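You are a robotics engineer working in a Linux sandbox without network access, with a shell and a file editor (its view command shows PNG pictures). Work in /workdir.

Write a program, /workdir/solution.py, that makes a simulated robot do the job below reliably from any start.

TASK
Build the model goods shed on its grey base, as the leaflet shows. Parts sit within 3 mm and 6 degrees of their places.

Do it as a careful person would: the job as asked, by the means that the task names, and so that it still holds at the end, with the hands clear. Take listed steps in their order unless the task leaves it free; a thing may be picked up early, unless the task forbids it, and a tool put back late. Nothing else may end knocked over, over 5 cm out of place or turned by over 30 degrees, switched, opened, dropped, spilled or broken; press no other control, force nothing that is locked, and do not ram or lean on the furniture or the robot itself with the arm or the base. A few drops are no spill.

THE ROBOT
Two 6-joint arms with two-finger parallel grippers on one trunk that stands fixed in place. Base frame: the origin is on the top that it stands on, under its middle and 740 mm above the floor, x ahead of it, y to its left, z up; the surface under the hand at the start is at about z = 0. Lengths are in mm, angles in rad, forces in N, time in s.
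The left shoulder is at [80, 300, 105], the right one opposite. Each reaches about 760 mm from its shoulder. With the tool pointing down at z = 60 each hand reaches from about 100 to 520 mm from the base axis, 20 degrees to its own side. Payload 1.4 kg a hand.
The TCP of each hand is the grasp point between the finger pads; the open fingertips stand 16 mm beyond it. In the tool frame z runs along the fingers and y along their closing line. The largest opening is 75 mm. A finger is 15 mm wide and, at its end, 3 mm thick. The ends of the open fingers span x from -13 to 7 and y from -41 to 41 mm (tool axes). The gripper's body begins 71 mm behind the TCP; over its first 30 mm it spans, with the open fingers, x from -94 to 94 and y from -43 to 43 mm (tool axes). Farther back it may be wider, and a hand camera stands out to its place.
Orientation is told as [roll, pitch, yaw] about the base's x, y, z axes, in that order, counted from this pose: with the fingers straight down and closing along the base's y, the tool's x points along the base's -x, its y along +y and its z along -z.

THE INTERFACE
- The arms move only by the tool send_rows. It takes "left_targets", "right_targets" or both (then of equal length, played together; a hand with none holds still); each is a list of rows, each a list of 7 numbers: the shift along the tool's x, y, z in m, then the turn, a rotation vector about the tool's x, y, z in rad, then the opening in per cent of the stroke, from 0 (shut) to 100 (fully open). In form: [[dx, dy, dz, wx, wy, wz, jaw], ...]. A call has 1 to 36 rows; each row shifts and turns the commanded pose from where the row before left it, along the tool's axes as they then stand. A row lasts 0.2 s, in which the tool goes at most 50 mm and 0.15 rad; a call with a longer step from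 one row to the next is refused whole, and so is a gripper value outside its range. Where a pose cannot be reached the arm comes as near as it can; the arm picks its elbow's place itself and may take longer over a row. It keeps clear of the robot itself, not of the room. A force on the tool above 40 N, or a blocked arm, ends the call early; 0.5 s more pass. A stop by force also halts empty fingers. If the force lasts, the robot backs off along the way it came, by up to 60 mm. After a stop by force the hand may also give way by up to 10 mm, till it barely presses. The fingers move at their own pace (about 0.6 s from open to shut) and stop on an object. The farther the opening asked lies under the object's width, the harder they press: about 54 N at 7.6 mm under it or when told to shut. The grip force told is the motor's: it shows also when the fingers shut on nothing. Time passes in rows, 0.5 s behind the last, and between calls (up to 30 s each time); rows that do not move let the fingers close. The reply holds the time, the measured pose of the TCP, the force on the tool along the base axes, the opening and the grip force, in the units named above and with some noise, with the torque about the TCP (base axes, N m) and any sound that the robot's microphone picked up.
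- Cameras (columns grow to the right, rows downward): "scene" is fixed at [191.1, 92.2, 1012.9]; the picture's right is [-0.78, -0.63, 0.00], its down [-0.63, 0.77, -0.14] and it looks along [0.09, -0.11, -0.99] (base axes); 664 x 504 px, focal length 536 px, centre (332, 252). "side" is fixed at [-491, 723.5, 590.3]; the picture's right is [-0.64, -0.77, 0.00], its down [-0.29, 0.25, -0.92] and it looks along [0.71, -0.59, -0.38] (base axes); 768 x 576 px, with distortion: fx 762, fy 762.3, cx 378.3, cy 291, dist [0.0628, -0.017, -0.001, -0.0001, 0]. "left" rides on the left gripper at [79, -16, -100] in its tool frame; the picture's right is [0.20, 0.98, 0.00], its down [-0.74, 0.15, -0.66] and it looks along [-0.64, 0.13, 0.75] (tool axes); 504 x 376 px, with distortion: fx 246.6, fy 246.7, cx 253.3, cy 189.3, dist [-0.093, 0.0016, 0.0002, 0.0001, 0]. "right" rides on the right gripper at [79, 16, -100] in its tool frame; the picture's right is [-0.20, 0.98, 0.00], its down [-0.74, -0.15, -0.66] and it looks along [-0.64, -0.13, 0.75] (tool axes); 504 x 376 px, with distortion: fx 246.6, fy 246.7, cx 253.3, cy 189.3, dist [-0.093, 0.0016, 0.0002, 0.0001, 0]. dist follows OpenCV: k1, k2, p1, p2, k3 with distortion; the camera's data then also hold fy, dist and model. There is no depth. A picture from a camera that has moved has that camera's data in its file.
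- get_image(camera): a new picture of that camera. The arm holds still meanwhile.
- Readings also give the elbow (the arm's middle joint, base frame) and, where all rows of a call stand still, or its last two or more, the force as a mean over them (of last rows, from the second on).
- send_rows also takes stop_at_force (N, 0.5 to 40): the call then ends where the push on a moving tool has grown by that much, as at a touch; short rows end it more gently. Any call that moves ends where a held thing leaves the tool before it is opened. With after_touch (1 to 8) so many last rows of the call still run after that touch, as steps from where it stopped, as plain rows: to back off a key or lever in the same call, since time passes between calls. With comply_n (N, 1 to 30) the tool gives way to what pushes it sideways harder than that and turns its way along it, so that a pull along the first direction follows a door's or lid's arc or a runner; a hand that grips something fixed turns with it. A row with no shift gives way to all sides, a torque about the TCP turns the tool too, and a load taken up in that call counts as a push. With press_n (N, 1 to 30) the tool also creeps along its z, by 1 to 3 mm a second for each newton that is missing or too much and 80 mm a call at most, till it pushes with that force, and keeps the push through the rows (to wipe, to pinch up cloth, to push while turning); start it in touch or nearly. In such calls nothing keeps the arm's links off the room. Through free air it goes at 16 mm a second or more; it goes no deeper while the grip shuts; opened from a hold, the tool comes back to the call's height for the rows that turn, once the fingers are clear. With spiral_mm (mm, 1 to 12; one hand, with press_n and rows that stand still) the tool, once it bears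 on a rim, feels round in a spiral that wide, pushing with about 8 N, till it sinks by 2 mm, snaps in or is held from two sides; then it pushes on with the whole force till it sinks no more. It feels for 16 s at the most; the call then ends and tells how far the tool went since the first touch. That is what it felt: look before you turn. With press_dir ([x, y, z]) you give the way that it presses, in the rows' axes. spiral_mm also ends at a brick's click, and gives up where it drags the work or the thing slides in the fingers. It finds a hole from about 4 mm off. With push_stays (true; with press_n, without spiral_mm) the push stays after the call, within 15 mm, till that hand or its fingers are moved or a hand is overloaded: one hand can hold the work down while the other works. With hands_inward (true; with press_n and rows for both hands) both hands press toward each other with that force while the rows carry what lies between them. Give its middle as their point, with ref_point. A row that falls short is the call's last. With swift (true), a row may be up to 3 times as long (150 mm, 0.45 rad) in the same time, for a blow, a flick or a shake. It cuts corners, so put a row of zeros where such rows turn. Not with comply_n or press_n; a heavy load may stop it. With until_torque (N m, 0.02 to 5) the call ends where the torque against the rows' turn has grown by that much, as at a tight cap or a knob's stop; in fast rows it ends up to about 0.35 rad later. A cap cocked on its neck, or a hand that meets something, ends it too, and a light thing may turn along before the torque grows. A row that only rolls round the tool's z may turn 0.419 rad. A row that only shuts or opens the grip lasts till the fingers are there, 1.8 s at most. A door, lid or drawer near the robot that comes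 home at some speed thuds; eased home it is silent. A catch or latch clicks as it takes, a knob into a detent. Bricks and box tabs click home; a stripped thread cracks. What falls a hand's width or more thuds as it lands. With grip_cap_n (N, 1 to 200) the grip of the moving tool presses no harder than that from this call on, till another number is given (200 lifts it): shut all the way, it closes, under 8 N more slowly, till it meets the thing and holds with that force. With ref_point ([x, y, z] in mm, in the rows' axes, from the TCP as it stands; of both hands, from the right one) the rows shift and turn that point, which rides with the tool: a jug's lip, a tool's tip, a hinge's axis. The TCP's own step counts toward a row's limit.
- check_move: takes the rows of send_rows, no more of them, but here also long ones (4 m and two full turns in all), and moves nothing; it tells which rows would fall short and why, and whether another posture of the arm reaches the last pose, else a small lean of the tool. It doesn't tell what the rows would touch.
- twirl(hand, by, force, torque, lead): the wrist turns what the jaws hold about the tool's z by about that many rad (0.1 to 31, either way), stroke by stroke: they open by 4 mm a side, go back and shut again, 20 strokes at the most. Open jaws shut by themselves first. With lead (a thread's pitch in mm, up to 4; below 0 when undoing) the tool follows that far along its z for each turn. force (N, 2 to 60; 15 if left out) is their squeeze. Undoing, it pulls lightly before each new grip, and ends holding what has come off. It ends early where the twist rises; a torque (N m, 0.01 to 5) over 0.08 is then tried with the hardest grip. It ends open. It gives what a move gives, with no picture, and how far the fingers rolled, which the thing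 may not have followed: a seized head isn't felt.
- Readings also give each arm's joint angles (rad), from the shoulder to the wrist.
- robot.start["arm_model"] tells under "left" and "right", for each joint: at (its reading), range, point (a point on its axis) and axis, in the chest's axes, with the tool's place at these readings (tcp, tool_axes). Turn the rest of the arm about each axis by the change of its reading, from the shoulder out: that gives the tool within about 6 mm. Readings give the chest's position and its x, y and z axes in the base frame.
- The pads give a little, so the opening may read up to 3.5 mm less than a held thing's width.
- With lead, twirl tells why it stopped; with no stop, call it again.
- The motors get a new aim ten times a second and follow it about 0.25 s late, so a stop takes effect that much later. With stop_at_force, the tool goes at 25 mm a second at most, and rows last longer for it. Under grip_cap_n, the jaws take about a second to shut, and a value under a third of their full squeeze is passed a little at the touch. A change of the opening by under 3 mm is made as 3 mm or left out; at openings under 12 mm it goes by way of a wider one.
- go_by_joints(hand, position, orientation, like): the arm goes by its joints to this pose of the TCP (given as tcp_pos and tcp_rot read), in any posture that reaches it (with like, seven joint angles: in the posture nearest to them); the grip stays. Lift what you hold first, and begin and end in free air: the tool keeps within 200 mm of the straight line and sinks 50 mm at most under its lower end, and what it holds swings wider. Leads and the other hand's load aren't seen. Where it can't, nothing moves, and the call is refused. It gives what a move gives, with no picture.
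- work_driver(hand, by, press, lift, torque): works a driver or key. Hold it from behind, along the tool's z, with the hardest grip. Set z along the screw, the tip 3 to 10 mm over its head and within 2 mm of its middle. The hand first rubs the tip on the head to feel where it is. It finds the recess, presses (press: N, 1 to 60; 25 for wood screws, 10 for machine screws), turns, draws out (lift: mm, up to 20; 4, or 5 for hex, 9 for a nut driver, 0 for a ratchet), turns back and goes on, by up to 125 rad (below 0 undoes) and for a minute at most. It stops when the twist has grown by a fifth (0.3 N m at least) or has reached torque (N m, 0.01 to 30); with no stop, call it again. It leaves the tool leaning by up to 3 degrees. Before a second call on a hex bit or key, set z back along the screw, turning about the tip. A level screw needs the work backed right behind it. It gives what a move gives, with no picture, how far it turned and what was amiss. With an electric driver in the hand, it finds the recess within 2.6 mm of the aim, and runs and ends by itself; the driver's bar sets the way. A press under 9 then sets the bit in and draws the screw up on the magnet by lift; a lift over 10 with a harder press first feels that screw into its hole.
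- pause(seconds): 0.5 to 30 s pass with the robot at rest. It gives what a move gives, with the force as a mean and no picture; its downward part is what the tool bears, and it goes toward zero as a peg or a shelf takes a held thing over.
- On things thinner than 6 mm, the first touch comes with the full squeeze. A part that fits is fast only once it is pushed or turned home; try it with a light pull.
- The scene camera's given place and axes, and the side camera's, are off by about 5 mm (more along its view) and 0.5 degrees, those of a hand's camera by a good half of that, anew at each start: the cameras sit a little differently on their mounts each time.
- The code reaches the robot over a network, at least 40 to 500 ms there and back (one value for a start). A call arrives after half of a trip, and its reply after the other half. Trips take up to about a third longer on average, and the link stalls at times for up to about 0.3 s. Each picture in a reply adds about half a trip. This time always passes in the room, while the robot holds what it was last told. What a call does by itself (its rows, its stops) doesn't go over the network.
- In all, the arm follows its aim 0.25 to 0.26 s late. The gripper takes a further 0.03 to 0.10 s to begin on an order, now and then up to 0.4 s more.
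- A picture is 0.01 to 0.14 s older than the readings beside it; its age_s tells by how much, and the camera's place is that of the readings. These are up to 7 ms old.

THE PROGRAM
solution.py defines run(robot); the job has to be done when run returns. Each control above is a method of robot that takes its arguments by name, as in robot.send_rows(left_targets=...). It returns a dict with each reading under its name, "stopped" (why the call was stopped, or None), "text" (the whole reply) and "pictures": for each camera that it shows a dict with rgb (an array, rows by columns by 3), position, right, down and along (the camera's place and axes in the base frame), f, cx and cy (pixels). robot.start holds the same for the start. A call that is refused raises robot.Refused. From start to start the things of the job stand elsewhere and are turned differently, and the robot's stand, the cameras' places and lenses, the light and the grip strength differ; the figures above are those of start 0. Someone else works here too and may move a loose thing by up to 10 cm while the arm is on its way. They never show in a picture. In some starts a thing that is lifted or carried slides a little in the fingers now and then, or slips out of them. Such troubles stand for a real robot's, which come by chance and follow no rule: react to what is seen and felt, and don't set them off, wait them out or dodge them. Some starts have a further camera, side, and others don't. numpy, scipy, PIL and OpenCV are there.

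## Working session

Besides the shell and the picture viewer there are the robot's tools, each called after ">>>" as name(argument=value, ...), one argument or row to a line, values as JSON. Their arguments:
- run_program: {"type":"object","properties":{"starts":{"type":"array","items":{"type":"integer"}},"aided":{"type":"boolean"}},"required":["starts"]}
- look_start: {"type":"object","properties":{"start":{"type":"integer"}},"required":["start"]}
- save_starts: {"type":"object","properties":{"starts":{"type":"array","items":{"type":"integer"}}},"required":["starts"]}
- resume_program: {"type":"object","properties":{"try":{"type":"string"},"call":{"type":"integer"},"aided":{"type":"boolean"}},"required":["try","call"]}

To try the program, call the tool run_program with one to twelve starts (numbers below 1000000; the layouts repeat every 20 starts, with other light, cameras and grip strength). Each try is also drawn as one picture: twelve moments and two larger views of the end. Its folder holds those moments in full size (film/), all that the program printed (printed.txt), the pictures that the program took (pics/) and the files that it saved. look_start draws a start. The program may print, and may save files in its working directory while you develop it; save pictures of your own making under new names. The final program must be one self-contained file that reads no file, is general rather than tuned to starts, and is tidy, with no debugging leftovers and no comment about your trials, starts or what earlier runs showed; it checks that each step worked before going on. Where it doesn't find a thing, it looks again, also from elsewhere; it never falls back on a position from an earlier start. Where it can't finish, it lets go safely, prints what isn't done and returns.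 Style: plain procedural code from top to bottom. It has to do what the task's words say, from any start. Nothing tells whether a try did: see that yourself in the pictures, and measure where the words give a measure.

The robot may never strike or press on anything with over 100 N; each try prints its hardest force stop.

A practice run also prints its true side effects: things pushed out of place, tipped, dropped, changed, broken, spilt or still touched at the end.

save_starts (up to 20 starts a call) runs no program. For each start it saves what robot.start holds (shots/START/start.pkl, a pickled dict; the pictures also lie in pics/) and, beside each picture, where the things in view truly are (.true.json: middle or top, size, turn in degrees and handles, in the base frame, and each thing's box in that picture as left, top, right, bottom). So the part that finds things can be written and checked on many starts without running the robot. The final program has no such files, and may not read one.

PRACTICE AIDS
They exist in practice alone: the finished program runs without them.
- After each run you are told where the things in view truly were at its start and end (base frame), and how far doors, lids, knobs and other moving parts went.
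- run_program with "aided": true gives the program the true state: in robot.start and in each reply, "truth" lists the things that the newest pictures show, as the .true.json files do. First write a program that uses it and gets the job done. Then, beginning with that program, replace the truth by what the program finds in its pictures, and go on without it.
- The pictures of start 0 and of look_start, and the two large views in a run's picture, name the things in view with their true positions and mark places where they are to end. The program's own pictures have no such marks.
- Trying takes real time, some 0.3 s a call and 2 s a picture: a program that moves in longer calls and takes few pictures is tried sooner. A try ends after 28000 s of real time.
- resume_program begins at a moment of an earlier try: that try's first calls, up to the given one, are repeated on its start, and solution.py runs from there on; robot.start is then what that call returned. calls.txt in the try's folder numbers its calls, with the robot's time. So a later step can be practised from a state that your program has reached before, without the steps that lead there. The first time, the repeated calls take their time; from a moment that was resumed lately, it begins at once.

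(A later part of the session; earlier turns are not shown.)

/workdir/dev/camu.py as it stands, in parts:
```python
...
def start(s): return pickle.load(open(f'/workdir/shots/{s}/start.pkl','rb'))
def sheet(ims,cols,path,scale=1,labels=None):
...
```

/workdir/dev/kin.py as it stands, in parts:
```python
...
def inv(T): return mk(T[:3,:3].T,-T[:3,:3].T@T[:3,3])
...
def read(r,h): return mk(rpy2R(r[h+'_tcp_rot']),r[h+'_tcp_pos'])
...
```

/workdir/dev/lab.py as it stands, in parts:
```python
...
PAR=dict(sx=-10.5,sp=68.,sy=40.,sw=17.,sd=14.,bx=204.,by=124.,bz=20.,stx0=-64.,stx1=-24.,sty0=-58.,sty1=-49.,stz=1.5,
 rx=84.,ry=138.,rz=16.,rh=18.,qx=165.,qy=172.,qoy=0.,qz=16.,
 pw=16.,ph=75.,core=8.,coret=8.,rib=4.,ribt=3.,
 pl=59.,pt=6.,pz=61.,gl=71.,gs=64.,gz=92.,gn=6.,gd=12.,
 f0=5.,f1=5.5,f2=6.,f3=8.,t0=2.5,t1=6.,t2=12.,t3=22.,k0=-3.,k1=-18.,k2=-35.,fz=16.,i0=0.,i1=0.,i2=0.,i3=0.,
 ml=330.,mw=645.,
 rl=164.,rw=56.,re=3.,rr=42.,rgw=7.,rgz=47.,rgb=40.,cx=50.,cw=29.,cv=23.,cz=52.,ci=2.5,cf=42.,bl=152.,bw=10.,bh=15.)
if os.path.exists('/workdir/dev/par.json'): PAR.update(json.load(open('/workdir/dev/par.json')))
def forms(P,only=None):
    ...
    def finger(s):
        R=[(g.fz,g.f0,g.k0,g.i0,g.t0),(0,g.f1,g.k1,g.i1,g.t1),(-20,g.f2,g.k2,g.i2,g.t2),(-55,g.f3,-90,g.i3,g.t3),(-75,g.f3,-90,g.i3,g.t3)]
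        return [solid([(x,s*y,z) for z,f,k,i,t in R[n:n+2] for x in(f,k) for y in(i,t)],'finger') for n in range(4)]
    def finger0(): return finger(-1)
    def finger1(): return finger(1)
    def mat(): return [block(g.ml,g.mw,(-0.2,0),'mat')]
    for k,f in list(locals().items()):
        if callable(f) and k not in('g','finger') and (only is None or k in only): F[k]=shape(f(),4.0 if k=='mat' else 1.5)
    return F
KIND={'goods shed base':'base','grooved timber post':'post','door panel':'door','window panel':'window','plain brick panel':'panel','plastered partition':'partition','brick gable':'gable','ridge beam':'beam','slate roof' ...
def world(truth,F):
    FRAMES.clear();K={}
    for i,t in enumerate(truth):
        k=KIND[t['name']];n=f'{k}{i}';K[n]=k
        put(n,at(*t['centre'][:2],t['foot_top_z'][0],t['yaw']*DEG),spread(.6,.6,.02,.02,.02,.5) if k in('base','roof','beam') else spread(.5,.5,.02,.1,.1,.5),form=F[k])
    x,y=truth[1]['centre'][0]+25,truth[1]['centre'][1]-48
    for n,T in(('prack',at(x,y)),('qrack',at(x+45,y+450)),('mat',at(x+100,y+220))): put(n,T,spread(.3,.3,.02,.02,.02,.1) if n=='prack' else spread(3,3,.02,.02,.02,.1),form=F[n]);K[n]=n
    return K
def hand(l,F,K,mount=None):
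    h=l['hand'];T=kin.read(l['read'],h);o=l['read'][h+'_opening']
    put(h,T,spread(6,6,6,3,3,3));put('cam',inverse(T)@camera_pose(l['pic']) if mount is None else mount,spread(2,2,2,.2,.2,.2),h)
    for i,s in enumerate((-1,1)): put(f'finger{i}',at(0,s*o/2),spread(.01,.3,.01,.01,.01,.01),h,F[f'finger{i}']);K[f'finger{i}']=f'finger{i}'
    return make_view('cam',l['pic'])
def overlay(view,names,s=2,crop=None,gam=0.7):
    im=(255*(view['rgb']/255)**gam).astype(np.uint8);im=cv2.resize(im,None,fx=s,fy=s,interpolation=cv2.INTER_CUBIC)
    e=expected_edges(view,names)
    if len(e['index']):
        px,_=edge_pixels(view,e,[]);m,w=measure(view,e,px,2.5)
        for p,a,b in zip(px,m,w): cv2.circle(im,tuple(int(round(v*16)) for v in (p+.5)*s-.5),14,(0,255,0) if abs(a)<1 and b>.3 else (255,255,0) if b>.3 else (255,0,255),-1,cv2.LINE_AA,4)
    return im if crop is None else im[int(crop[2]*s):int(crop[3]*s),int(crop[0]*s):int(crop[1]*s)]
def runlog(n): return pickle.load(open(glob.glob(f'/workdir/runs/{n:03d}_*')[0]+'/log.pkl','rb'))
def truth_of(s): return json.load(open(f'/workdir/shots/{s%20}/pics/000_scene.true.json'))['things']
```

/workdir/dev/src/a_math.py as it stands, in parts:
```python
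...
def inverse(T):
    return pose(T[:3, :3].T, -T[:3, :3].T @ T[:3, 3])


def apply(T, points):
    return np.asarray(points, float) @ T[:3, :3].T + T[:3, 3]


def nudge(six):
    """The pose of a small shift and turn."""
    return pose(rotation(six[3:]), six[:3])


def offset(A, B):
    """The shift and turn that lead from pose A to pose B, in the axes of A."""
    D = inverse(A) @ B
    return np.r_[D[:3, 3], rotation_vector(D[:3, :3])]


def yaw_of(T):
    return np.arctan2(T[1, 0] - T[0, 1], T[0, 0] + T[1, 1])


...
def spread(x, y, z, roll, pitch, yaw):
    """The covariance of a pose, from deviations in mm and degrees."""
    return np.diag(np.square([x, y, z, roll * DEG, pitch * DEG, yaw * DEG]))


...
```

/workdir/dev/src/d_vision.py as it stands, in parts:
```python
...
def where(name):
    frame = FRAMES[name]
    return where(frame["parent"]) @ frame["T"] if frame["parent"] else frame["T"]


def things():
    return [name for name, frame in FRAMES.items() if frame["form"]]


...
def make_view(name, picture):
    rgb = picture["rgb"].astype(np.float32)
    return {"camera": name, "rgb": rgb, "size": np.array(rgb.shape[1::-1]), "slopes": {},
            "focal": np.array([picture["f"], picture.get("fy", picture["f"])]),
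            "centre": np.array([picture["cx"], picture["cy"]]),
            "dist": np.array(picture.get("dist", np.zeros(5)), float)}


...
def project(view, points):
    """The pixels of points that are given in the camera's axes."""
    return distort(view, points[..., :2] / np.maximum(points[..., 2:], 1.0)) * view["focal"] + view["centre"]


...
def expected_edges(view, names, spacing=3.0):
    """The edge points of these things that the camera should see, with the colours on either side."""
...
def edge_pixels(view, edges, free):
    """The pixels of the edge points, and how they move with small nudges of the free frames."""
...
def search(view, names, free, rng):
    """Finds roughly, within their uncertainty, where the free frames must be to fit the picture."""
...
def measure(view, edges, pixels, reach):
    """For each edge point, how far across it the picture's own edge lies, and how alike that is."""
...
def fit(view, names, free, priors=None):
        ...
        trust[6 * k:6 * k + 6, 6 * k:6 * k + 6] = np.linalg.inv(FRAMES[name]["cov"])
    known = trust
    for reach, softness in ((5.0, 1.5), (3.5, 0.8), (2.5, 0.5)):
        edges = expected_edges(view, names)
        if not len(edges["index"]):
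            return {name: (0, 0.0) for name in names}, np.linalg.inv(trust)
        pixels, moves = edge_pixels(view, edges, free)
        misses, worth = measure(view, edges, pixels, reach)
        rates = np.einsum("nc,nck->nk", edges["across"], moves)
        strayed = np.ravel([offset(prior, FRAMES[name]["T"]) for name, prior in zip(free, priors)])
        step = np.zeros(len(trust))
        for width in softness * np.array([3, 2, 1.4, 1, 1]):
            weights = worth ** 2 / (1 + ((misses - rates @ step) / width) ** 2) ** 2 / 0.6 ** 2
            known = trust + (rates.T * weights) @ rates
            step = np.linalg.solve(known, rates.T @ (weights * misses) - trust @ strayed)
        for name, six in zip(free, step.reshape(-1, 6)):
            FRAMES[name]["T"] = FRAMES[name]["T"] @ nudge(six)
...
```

View /workdir/v/a.png

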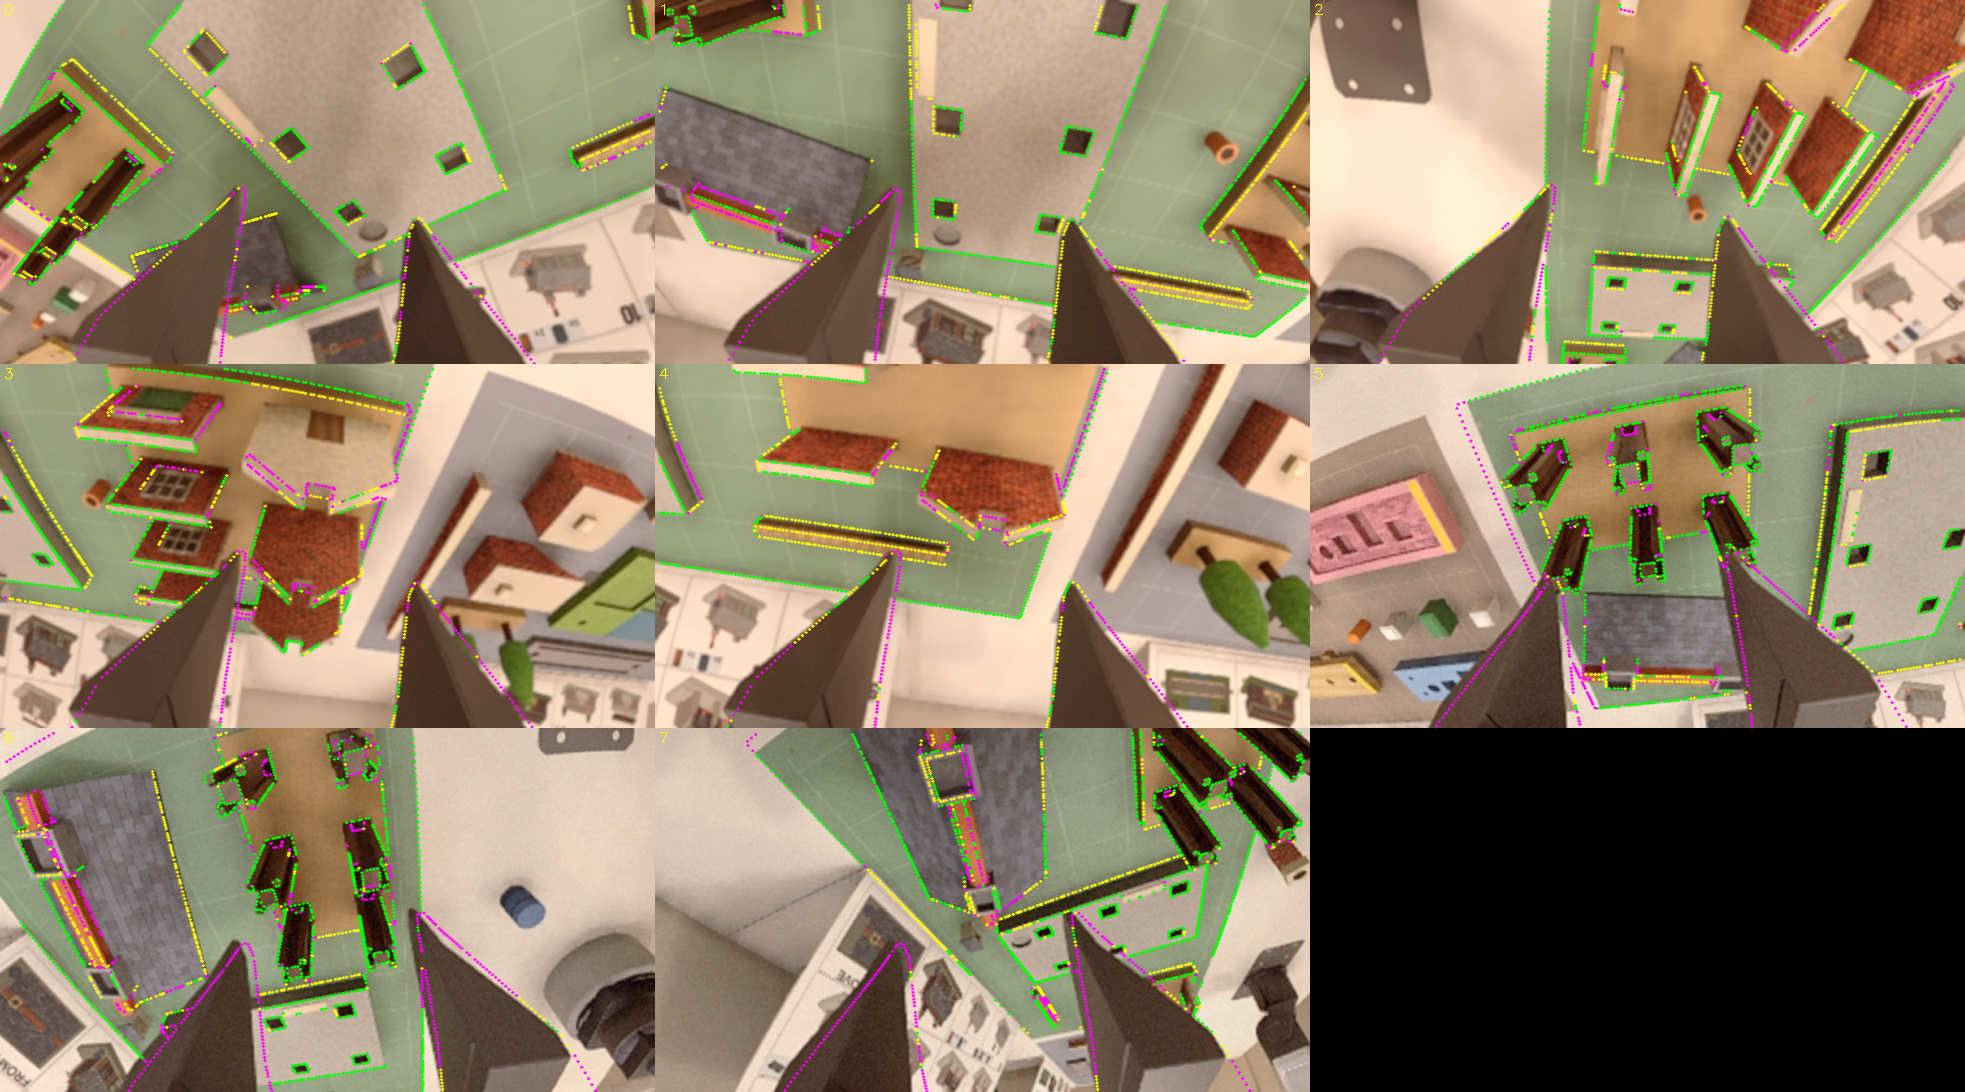

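```bash
cd /workdir/dev; cat > bundle.py <<'EOF'
from lab import *
from scipy.spatial import cKDTree
def bundle(items,K,pars,things_free,iters=4,reach=(4,3,2.5,2.5),verbose=True,sig=3.):
    """items: dicts with setup() -> view, names, own (free frame names), state kept in item['state']"""
    for it in range(iters):
        F=forms(PAR)
        for n,k in K.items():
            if n in FRAMES: FRAMES[n]['form']=F[k]
        kinds=set(K.values());D={}
        for p in pars:
            G=forms({**PAR,p:PAR[p]+0.05},kinds)
            for k in kinds:
                if G[k]['planes'].shape!=F[k]['planes'].shape or np.abs(G[k]['planes']-F[k]['planes']).max()>1e-9:
                    a=np.c_[F[k]['points'],10*np.abs(F[k]['ways'])];_,j=cKDTree(np.c_[G[k]['points'],10*np.abs(G[k]['ways'])]).query(a)
                    d=G[k]['points'][j]-F[k]['points'];w=G[k]['ways'][j];d-=w*(d*w).sum(1)[:,None];d[np.linalg.norm(d,axis=1)>0.3]=0;D[p,k]=d/0.05
        trees={k:cKDTree(F[k]['points']) for k in kinds}
        n=len(pars)+6*len(things_free);H=np.eye(n)*0;b=np.zeros(n);H[:len(pars),:len(pars)]=np.eye(len(pars))/sig**2;tot=[]
        for i,t in enumerate(things_free):
            f=FRAMES[t];f.setdefault('T0',f['T'].copy());s=slice(len(pars)+6*i,len(pars)+6*i+6);I=np.linalg.inv(f['cov']);H[s,s]+=I;b[s]-=I@offset(f['T0'],f['T'])
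        for item in items:
            v,names,own=item['setup'](F);prior=[FRAMES[o]['T'].copy() for o in own]
            if 'state' in item:
                for o,T in zip(own,item['state']): FRAMES[o]['T']=T
            else: search(v,names,own[:1],np.random.default_rng(0))
            fit(v,names,own,prior);item['state']=[FRAMES[o]['T'] for o in own]
            e=expected_edges(v,names)
            if not len(e['index']): continue
            px,mv=edge_pixels(v,e,own+things_free);rc=reach[min(it,len(reach)-1)];m,w=measure(v,e,px,rc);J=np.einsum('nc,nck->nk',e['across'],mv);Jp=np.zeros((len(m),len(pars)))
            for i,nm in enumerate(names):
                s=np.flatnonzero(e['index']==i)
                if not len(s): continue
                sub={k:(x if k=='names' else x[s]) for k,x in e.items()};g=np.einsum('nc,nck->nk',sub['across'],edge_pixels(v,sub,[nm])[1])[:,:3];j=trees[K[nm]].query(sub['points'])[1]
                for q,p in enumerate(pars):
                    if (p,K[nm]) in D: Jp[s,q]=(g*D[p,K[nm]][j]).sum(1)
            W=w**2/(1+(m/(rc*0.5))**2)**2/0.6**2;no=6*len(own);Jo=J[:,:no];Js=np.c_[Jp,J[:,no:]]
            A=(Jo.T*W)@Jo;ro=Jo.T@(W*m)
            for k,o in enumerate(own):
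                I=np.linalg.inv(FRAMES[o]['cov']);A[6*k:6*k+6,6*k:6*k+6]+=I;ro[6*k:6*k+6]-=I@offset(prior[k],FRAMES[o]['T'])
            B=(Js.T*W)@Jo;Ai=np.linalg.inv(A);H+=(Js.T*W)@Js-B@Ai@B.T;b+=Js.T@(W*m)-B@Ai@ro;tot.append(np.abs(m[w>.3]))
        x=np.linalg.solve(H,b);sd=np.sqrt(np.diag(np.linalg.inv(H)))
        for q,p in enumerate(pars): PAR[p]=round(float(PAR[p]+x[q]),3)
        for i,t in enumerate(things_free): FRAMES[t]['T']=FRAMES[t]['T']@nudge(x[len(pars)+6*i:len(pars)+6*i+6])
        tot=np.concatenate(tot);print('it',it,'median miss',np.median(tot).round(3),len(tot),flush=True)
    if verbose: print(' '.join(f'{p}={PAR[p]:.2f}({sd[q]:.2f})' for q,p in enumerate(pars)))
def save(): json.dump(PAR,open('/workdir/dev/par.json','w'))
EOF
cat > t2.py <<'EOF'
from bundle import *
F=forms(PAR);K={};FRAMES.clear();items=[]
def mk(l):
    def setup(F):
        v=hand(l,F,K);FRAMES[l['hand']]['T']=at(0,0,900)@where(l['hand']);return v,['finger0','finger1'],['cam']
    return dict(setup=setup)
for s in range(20):
    d=start(s)
    for h in('left','right'): items.append(mk(dict(hand=h,read=d,pic=d['pictures'][h])))
L=runlog(6)
items+=[mk(l) for l in L[8:12]+[L[13],L[19]]]
items[0]['setup'](F)
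PAR.update(i0=1,i1=1,i2=2,i3=4,t0=3.5)
bundle(items,K,'f0 f1 f2 f3 t0 t1 t2 t3 k0 k1 k2 fz i0 i1 i2 i3'.split(),[],7,(6,5,4,3,2.5))
save();F=forms(PAR);ims=[];M=[]
for k,it in enumerate(items):
    v,n,o=it['setup'](F);M.append(offset(FRAMES['cam']['T'],it['state'][0]));FRAMES['cam']['T']=it['state'][0]
    if k in(0,1,40,41,42,43,44,45): ims.append(overlay(v,n,1.5,(80,420,120,330)))
M=np.array(M);M[:,3:]/=DEG;print(M[:40].mean(0),M[:40].std(0));print(M[40:])
sheet(ims,4,'../v/a.png')
EOF
python3 t2.py
```

```text
it 0 median miss 0.955 11261
it 1 median miss 0.555 10962
it 2 median miss 0.322 10683
it 3 median miss 0.25 10383
it 4 median miss 0.221 10178
it 5 median miss 0.217 10110
it 6 median miss 0.211 10110
f0=5.11(0.22) f1=5.65(0.22) f2=6.63(0.21) f3=7.27(0.19) t0=2.57(0.09) t1=3.80(0.10) t2=7.09(0.07) t3=21.17(0.07) k0=-5.12(0.29) k1=-15.91(0.29) k2=-30.11(0.28) fz=9.92(0.18) i0=-0.15(0.06) i1=-0.01(0.06) i2=0.47(0.05) i3=7.08(0.06)
[ 0.59  3.42 -1.93 -0.26  0.13  0.08] [1.61 1.91 3.06 0.15 0.38 0.21]
[[ 0.26  4.15 -0.53 -0.06 -0.03 -0.01]
 [ 0.46  4.41  5.86  0.14 -0.14 -0.17]
 [ 0.24  4.95 -0.22  0.03 -0.08  0.01]
 [ 0.07  5.08 -3.26  0.06  0.02  0.03]
 [-0.28  2.91 -2.46  0.   -0.1   0.04]
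 [ 1.47  5.81 -2.23 -0.04 -0.06 -0.04]]
```

View /workdir/v/a.png

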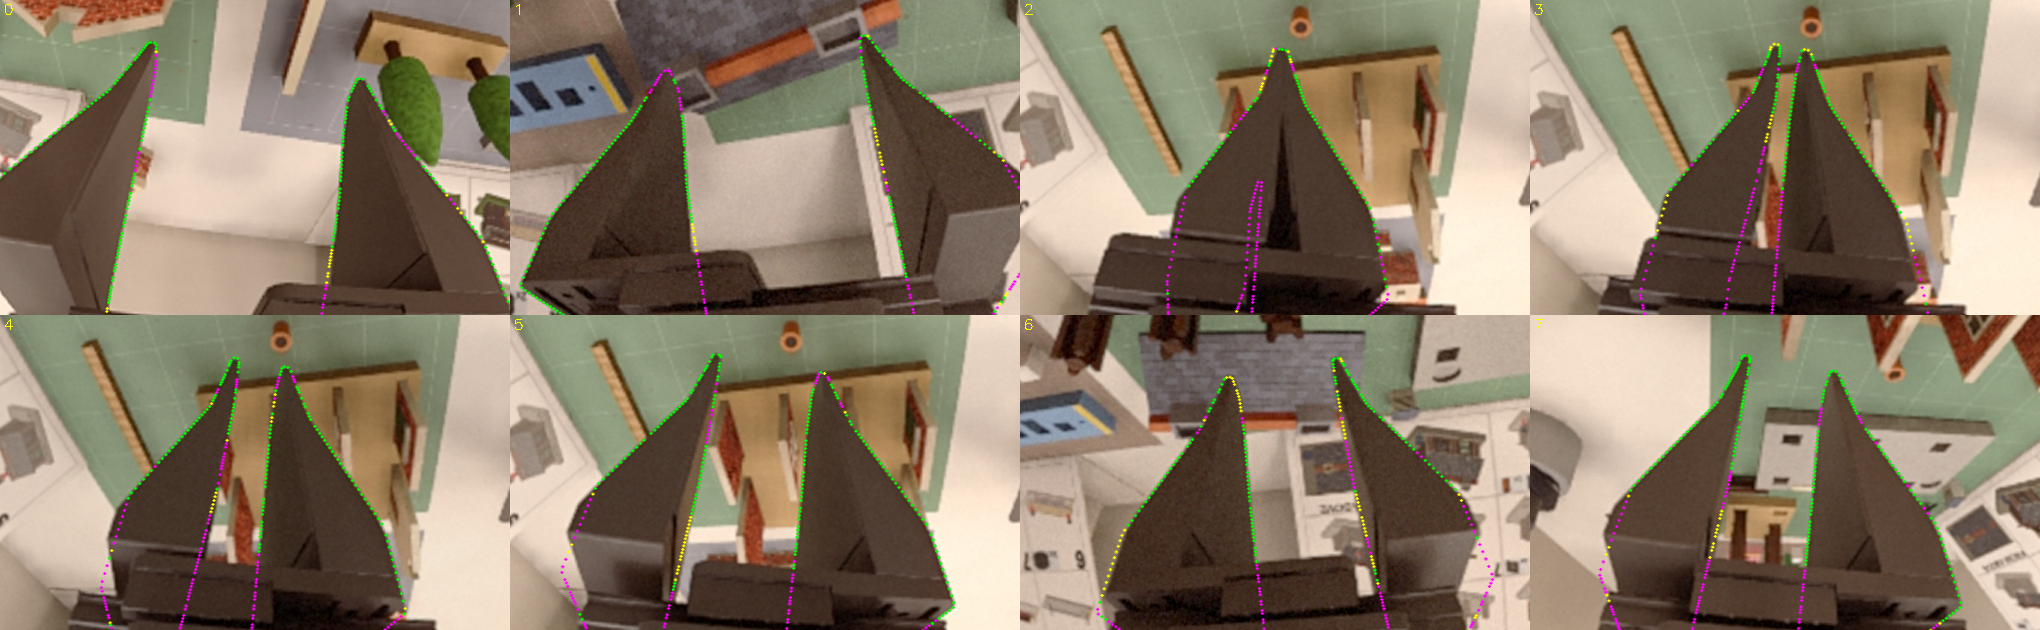

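```bash
cd /workdir/dev; python3 - <<'EOF'
s=open('lab.py').read()
s=s.replace("R=[(g.fz,g.f0,g.k0,g.i0,g.t0),(0,g.f1,g.k1,g.i1,g.t1),(-20,g.f2,g.k2,g.i2,g.t2),(-55,g.f3,-90,g.i3,g.t3),(-75,g.f3,-90,g.i3,g.t3)]",
"R=[(g.fz,g.f0,g.k0,g.i0,g.t0),(g.z1,g.f1,g.k1,g.i1,g.t1),(g.z2,g.f2,g.k2,g.i2,g.t2),(g.z3,g.f3,g.k3,g.i3,g.t3),(-62,g.f3,-90,g.i3,g.t3)]")
s=s.replace("for n in range(4)]","for n in range(4)]+[box((-90,g.f3+1),sorted((-s*60,s*g.t3)),(-100,-60),'finger')]")
s=s.replace("ml=330.","z1=0.,z2=-18.,z3=-50.,k3=-75.,ml=330.")
s=s.replace("    return F\nKIND","""    for k in('finger0','finger1'):
        if k in F: m=F[k]['points'][:,2]>-45;F[k]['points']=F[k]['points'][m];F[k]['ways']=F[k]['ways'][m]
    return F
KIND""")
open('lab.py','w').write(s)
s=open('t2.py').read()
s=s.replace("PAR.update(i0=1,i1=1,i2=2,i3=4,t0=3.5)","PAR.update(fz=13.5,f0=6.4,f1=7,f2=8,f3=8.5,k0=-4,k1=-16,k2=-30,i3=5,z1=2,z2=-17,z3=-50)")
s=s.replace("fz i0","fz z1 z2 z3 k3 i0").replace("7,(6,5,4,3,2.5)","6,(4,3,2.5)").replace("return v,['f","FRAMES['cam']['cov']=spread(1.5,1.5,1.5,.05,.05,.05);return v,['f")
open('t2.py','w').write(s)
EOF
python3 t2.py
cat > t3.py <<'EOF'
from bundle import *
F=forms(PAR);K=world(truth_of(16),F);items=[];W=[n for n in things()]
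def mount(run,h,s):
    d=start(16) if s==16 else None
    return None
MT={}
def mk(l,run):
    def setup(F):
        for h in('left','right'): FRAMES.pop(h,None)
        v=hand(l,F,K);key=(run,l['hand'])
        if key not in MT:
            T=FRAMES[l['hand']]['T'];FRAMES[l['hand']]['T']=at(0,0,900)@T;P=FRAMES['cam']['T'];search(v,['finger0','finger1'],['cam'],np.random.default_rng(0));fit(v,['finger0','finger1'],['cam'],[P]);MT[key]=FRAMES['cam']['T'];FRAMES[l['hand']]['T']=T
        FRAMES['cam']['T']=MT[key]
        return v,W,[l['hand']]
    return dict(setup=setup,l=l,run=run)
L=runlog(4);items+=[mk(l,4) for l in L[2:]]
L=runlog(5);items+=[mk(L[i],5) for i in(12,13,26,27,28,30,31,32,33,34,35,36,37)]
L=runlog(6);items+=[mk(L[i],6) for i in(11,13,14)]
PAR.update(ml=330,mw=645,bh=15)
pars='sx sp sy sw bx by bz stx0 stx1 sty0 sty1 rx ry rz rh qx qy qz pw ph core coret rib ribt pl pt pz gl gs gz gn gd ml mw rl rw re rr rgw rgz rgb cx cw cv cz ci bl bw bh'.split()
if __name__=='__main__':
    bundle(items,K,pars,W,7,(6,5,4,3,2.5),sig=1.5);save()
    for n in W: print(n,where(n)[:3,3],round(yaw_of(where(n))/DEG,2),end='; ')
    F=forms(PAR);ims=[]
    for it in items:
        v,n,o=it['setup'](F);T0=FRAMES[o[0]]['T'];FRAMES[o[0]]['T']=it['state'][0];it['C']=where('cam');it['T0']=T0;ims.append(overlay(v,n,1,(40,460,0,230)))
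    sheet(ims[:20],5,'../v/a.png',0.95)
    pickle.dump(([dict(l=i['l'],C=i['C'],T=i['state'][0],T0=i['T0'],run=i['run']) for i in items],{n:where(n) for n in W}),open('reg.pkl','wb'))
EOF
time python3 t3.py
```

```text
it 0 median miss 0.282 6284
it 1 median miss 0.164 6365
it 2 median miss 0.148 6238
it 3 median miss 0.146 6316
it 4 median miss 0.146 6323
it 5 median miss 0.146 6322
f0=7.22(0.26) f1=7.51(0.27) f2=7.50(0.26) f3=7.62(0.28) t0=2.40(0.08) t1=4.55(0.14) t2=7.03(0.09) t3=25.21(0.90) k0=-3.51(0.31) k1=-15.58(0.53) k2=-28.09(0.38) fz=13.64(0.32) z1=0.24(0.58) z2=-13.51(0.33) z3=-57.69(2.15) k3=-68.13(1.97) i0=-0.25(0.07) i1=-0.28(0.07) i2=0.61(0.07) i3=3.23(0.18)
[ 0.87 -0.06  0.22 -0.    0.01  0.01] [1.56 1.95 2.95 0.01 0.01 0.02]
[[ 0.3  -0.12 -0.43  0.   -0.   -0.  ]
 [ 0.44  0.92  0.86  0.   -0.01  0.01]
 [ 0.26  0.96 -0.02  0.    0.01  0.02]
 [ 0.32  0.95 -1.72 -0.01  0.02  0.01]
 [-0.65 -0.38 -3.53 -0.   -0.01 -0.02]
 [ 1.63  1.63 -0.18 -0.01  0.02  0.01]]
it 0 median miss 0.539 27127
it 1 median miss 0.233 27172
it 2 median miss 0.201 27531
it 3 median miss 0.196 26904
it 4 median miss 0.191 26027
it 5 median miss 0.187 26820
it 6 median miss 0.187 26715
sx=-9.86(0.03) sp=68.09(0.04) sy=40.10(0.03) sw=16.26(0.03) bx=204.01(0.11) by=124.36(0.07) bz=16.50(0.04) stx0=-63.74(0.09) stx1=-23.64(0.18) sty0=-58.27(0.16) sty1=-48.45(0.08) rx=84.05(0.06) ry=136.21(0.10) rz=12.94(0.06) rh=17.90(0.06) qx=164.12(0.12) qy=169.71(0.12) qz=12.83(0.06) pw=15.82(0.01) ph=73.83(0.07) core=10.55(0.11) coret=8.18(0.03) rib=4.55(0.05) ribt=2.99(0.02) pl=56.85(0.07) pt=6.09(0.02) pz=59.82(0.07) gl=69.31(0.09) gs=70.72(0.11) gz=91.34(0.13) gn=5.58(0.06) gd=12.17(0.15) ml=326.00(0.17) mw=639.40(0.29) rl=165.44(0.12) rw=57.07(0.05) re=0.70(0.09) rr=41.11(0.16) rgw=7.37(0.13) rgz=44.35(0.10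) rgb=35.43(0.63) cx=48.81(0.05) cw=28.18(0.09) cv=22.14(0.08) cz=49.99(0.08) ci=3.55(0.04) bl=150.48(0.27) bw=10.29(0.07) bh=9.23(0.07)
base0 [320.35  19.55   0.04] 2.47; post1 [ 209.94 -126.96    4.  ] -90.17; post2 [ 210.02 -175.02    4.02] -89.95; post3 [ 210.11 -223.13    4.  ] -90.13; post4 [ 260.08 -126.99    3.97] -90.21; post5 [ 260.07 -175.06    4.01] -90.19; post6 [ 260.08 -223.12    4.  ] -89.22; door7 [211.23 227.43   4.  ] -89.97; window8 [257.09 227.05   4.01] -89.91; window9 [303.19 227.25   4.  ] -89.93; panel10 [349.23 227.05   3.99] -89.91; partition11 [211.26 316.7    4.02] -90.0; gable12 [280.04 316.94   4.  ] -89.96; gable13 [349.33 316.97   3.99] -89.99; beam14 [431.64 215.27   0.  ] -90.45; roof15 [ 396.19 -170.3    -0.  ] -102.91; prack [ 235.08 -175.02   -0.02] 0.03; qrack [280.04 275.05  -0.02] 0.04; mat [333.17  50.05   0.01] -0.02; 
real	2m1.231s
user	3m4.101s
sys	0m0.447s
```

View /workdir/v/a.png

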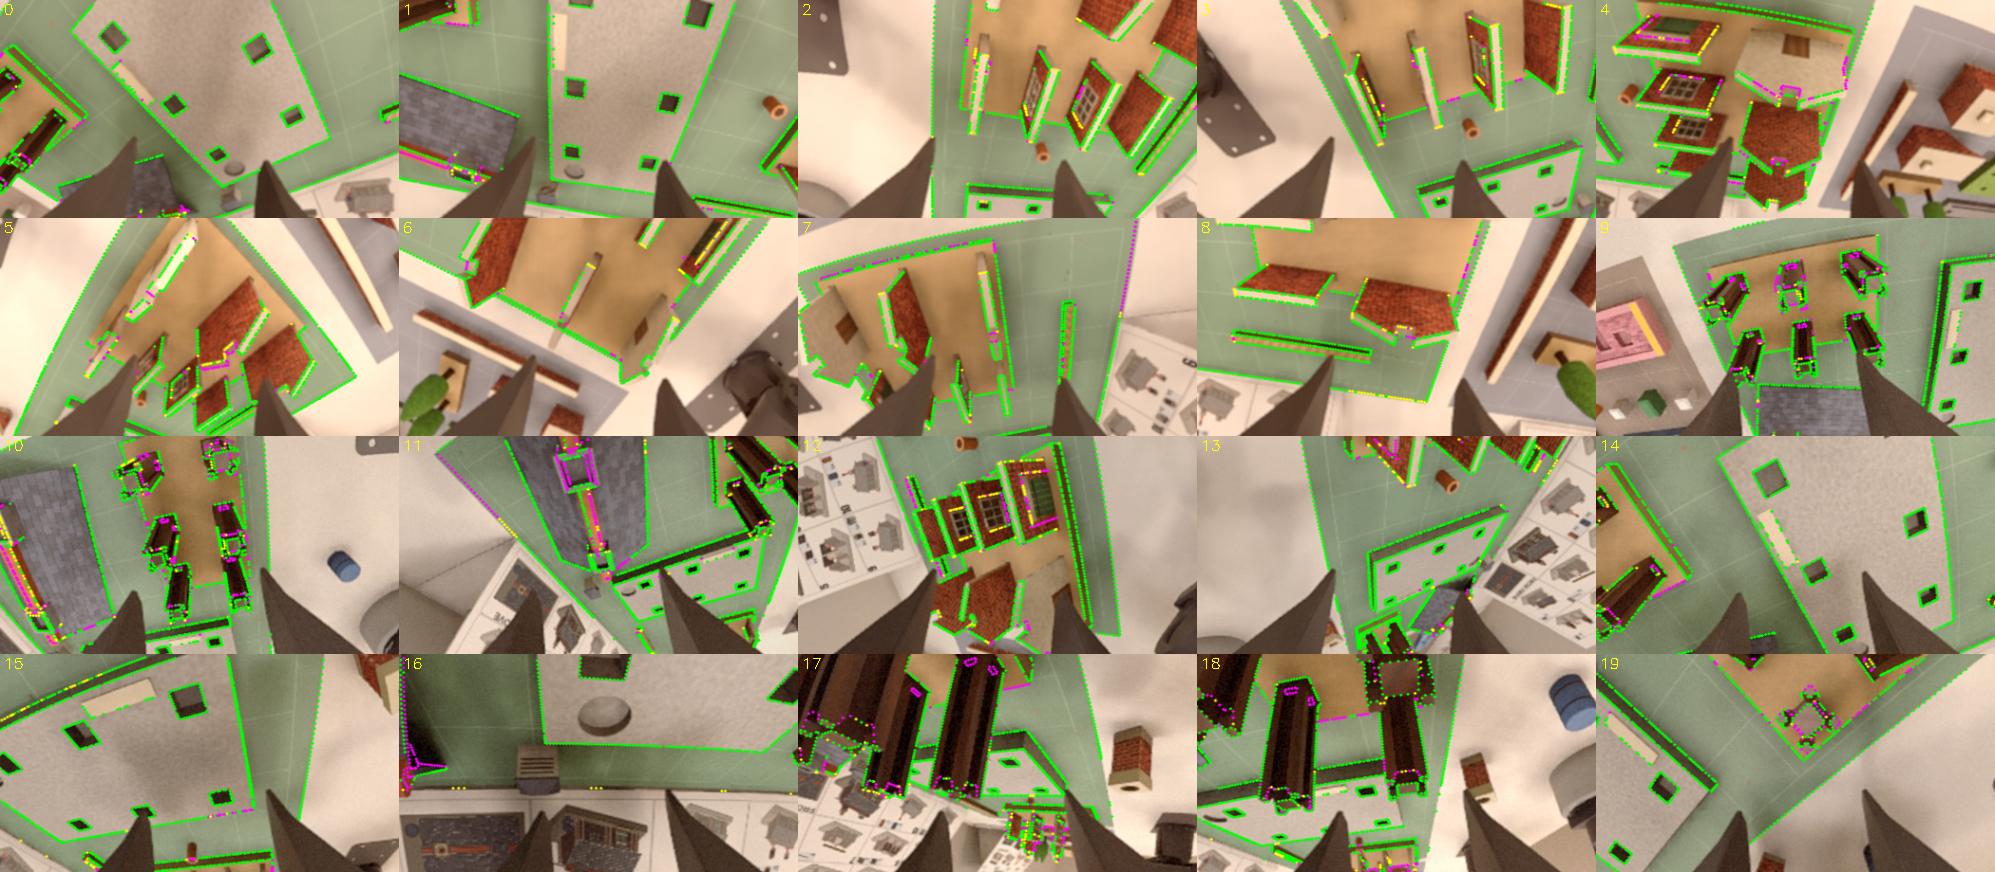

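```bash
cd /workdir/dev; cat >> lab.py <<'EOF'
def rect(pic,C,T,ax,ra,rb,off,s=8,gam=0.6,grid=10):
    """view of the plane of thing pose T spanned by axes ax=(a,b); b is up"""
    a=np.arange(ra[0],ra[1],1/s);b=np.arange(rb[1],rb[0],-1/s);A,B=np.meshgrid(a,b);P=np.full((A.size,3),float(off));P[:,ax[0]]=A.ravel();P[:,ax[1]]=B.ravel()
    v=make_view('x',pic);m=project(v,apply(inverse(C)@T,P)).astype(np.float32).reshape(*A.shape,2)
    im=(255*(cv2.remap(pic['rgb'],m[...,0],m[...,1],cv2.INTER_CUBIC)/255.)**gam).astype(np.uint8)
    for x in range(-200,201,grid):
        for y in range(-200,201,grid): cv2.circle(im,(int((x-ra[0])*s),int((rb[1]-y)*s)),2 if x==0 or y==0 else 1,(0,255,255),-1)
    return im
EOF
python3 -c "
from lab import *
I,W=pickle.load(open('reg.pkl','rb'))
R=lambda i,n,*a,**k:rect(I[i]['l']['pic'],I[i]['C'],W[n],*a,**k)
sheet([R(14,'base0',(0,1),(-100,-55),(-62,-20),16.5,12),R(15,'base0',(0,1),(-100,-55),(-62,-20),16.5,12),R(16,'base0',(0,1),(45,105),(-62,-15),16.5,10),
R(12,'door7',(0,2),(-38,38),(-2,68),-3,8),R(4,'partition11',(0,2),(-45,45),(15,98),-3,7),R(8,'gable13',(0,2),(-45,45),(15,98),-3,7)],3,'../v/a.png')
c=lambda i,x0,x1,y0,y1,s:cv2.resize((255*(I[i]['l']['pic']['rgb'][y0:y1,x0:x1]/255)**.7).astype(np.uint8),None,fx=s,fy=s,interpolation=cv2.INTER_CUBIC)
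L=runlog(6)
d=lambda i,x0,x1,y0,y1,s:cv2.resize((255*(L[i]['pic']['rgb'][y0:y1,x0:x1]/255)**.7).astype(np.uint8),None,fx=s,fy=s,interpolation=cv2.INTER_CUBIC)
sheet([d(23,225,305,35,195,4.5),d(28,225,305,15,175,4.5),d(21,320,410,60,220,4.5),d(10,120,210,120,240,5),c(19,205,315,15,115,4)],5,'../v/b.png')
"
```

```text
(no output)
```

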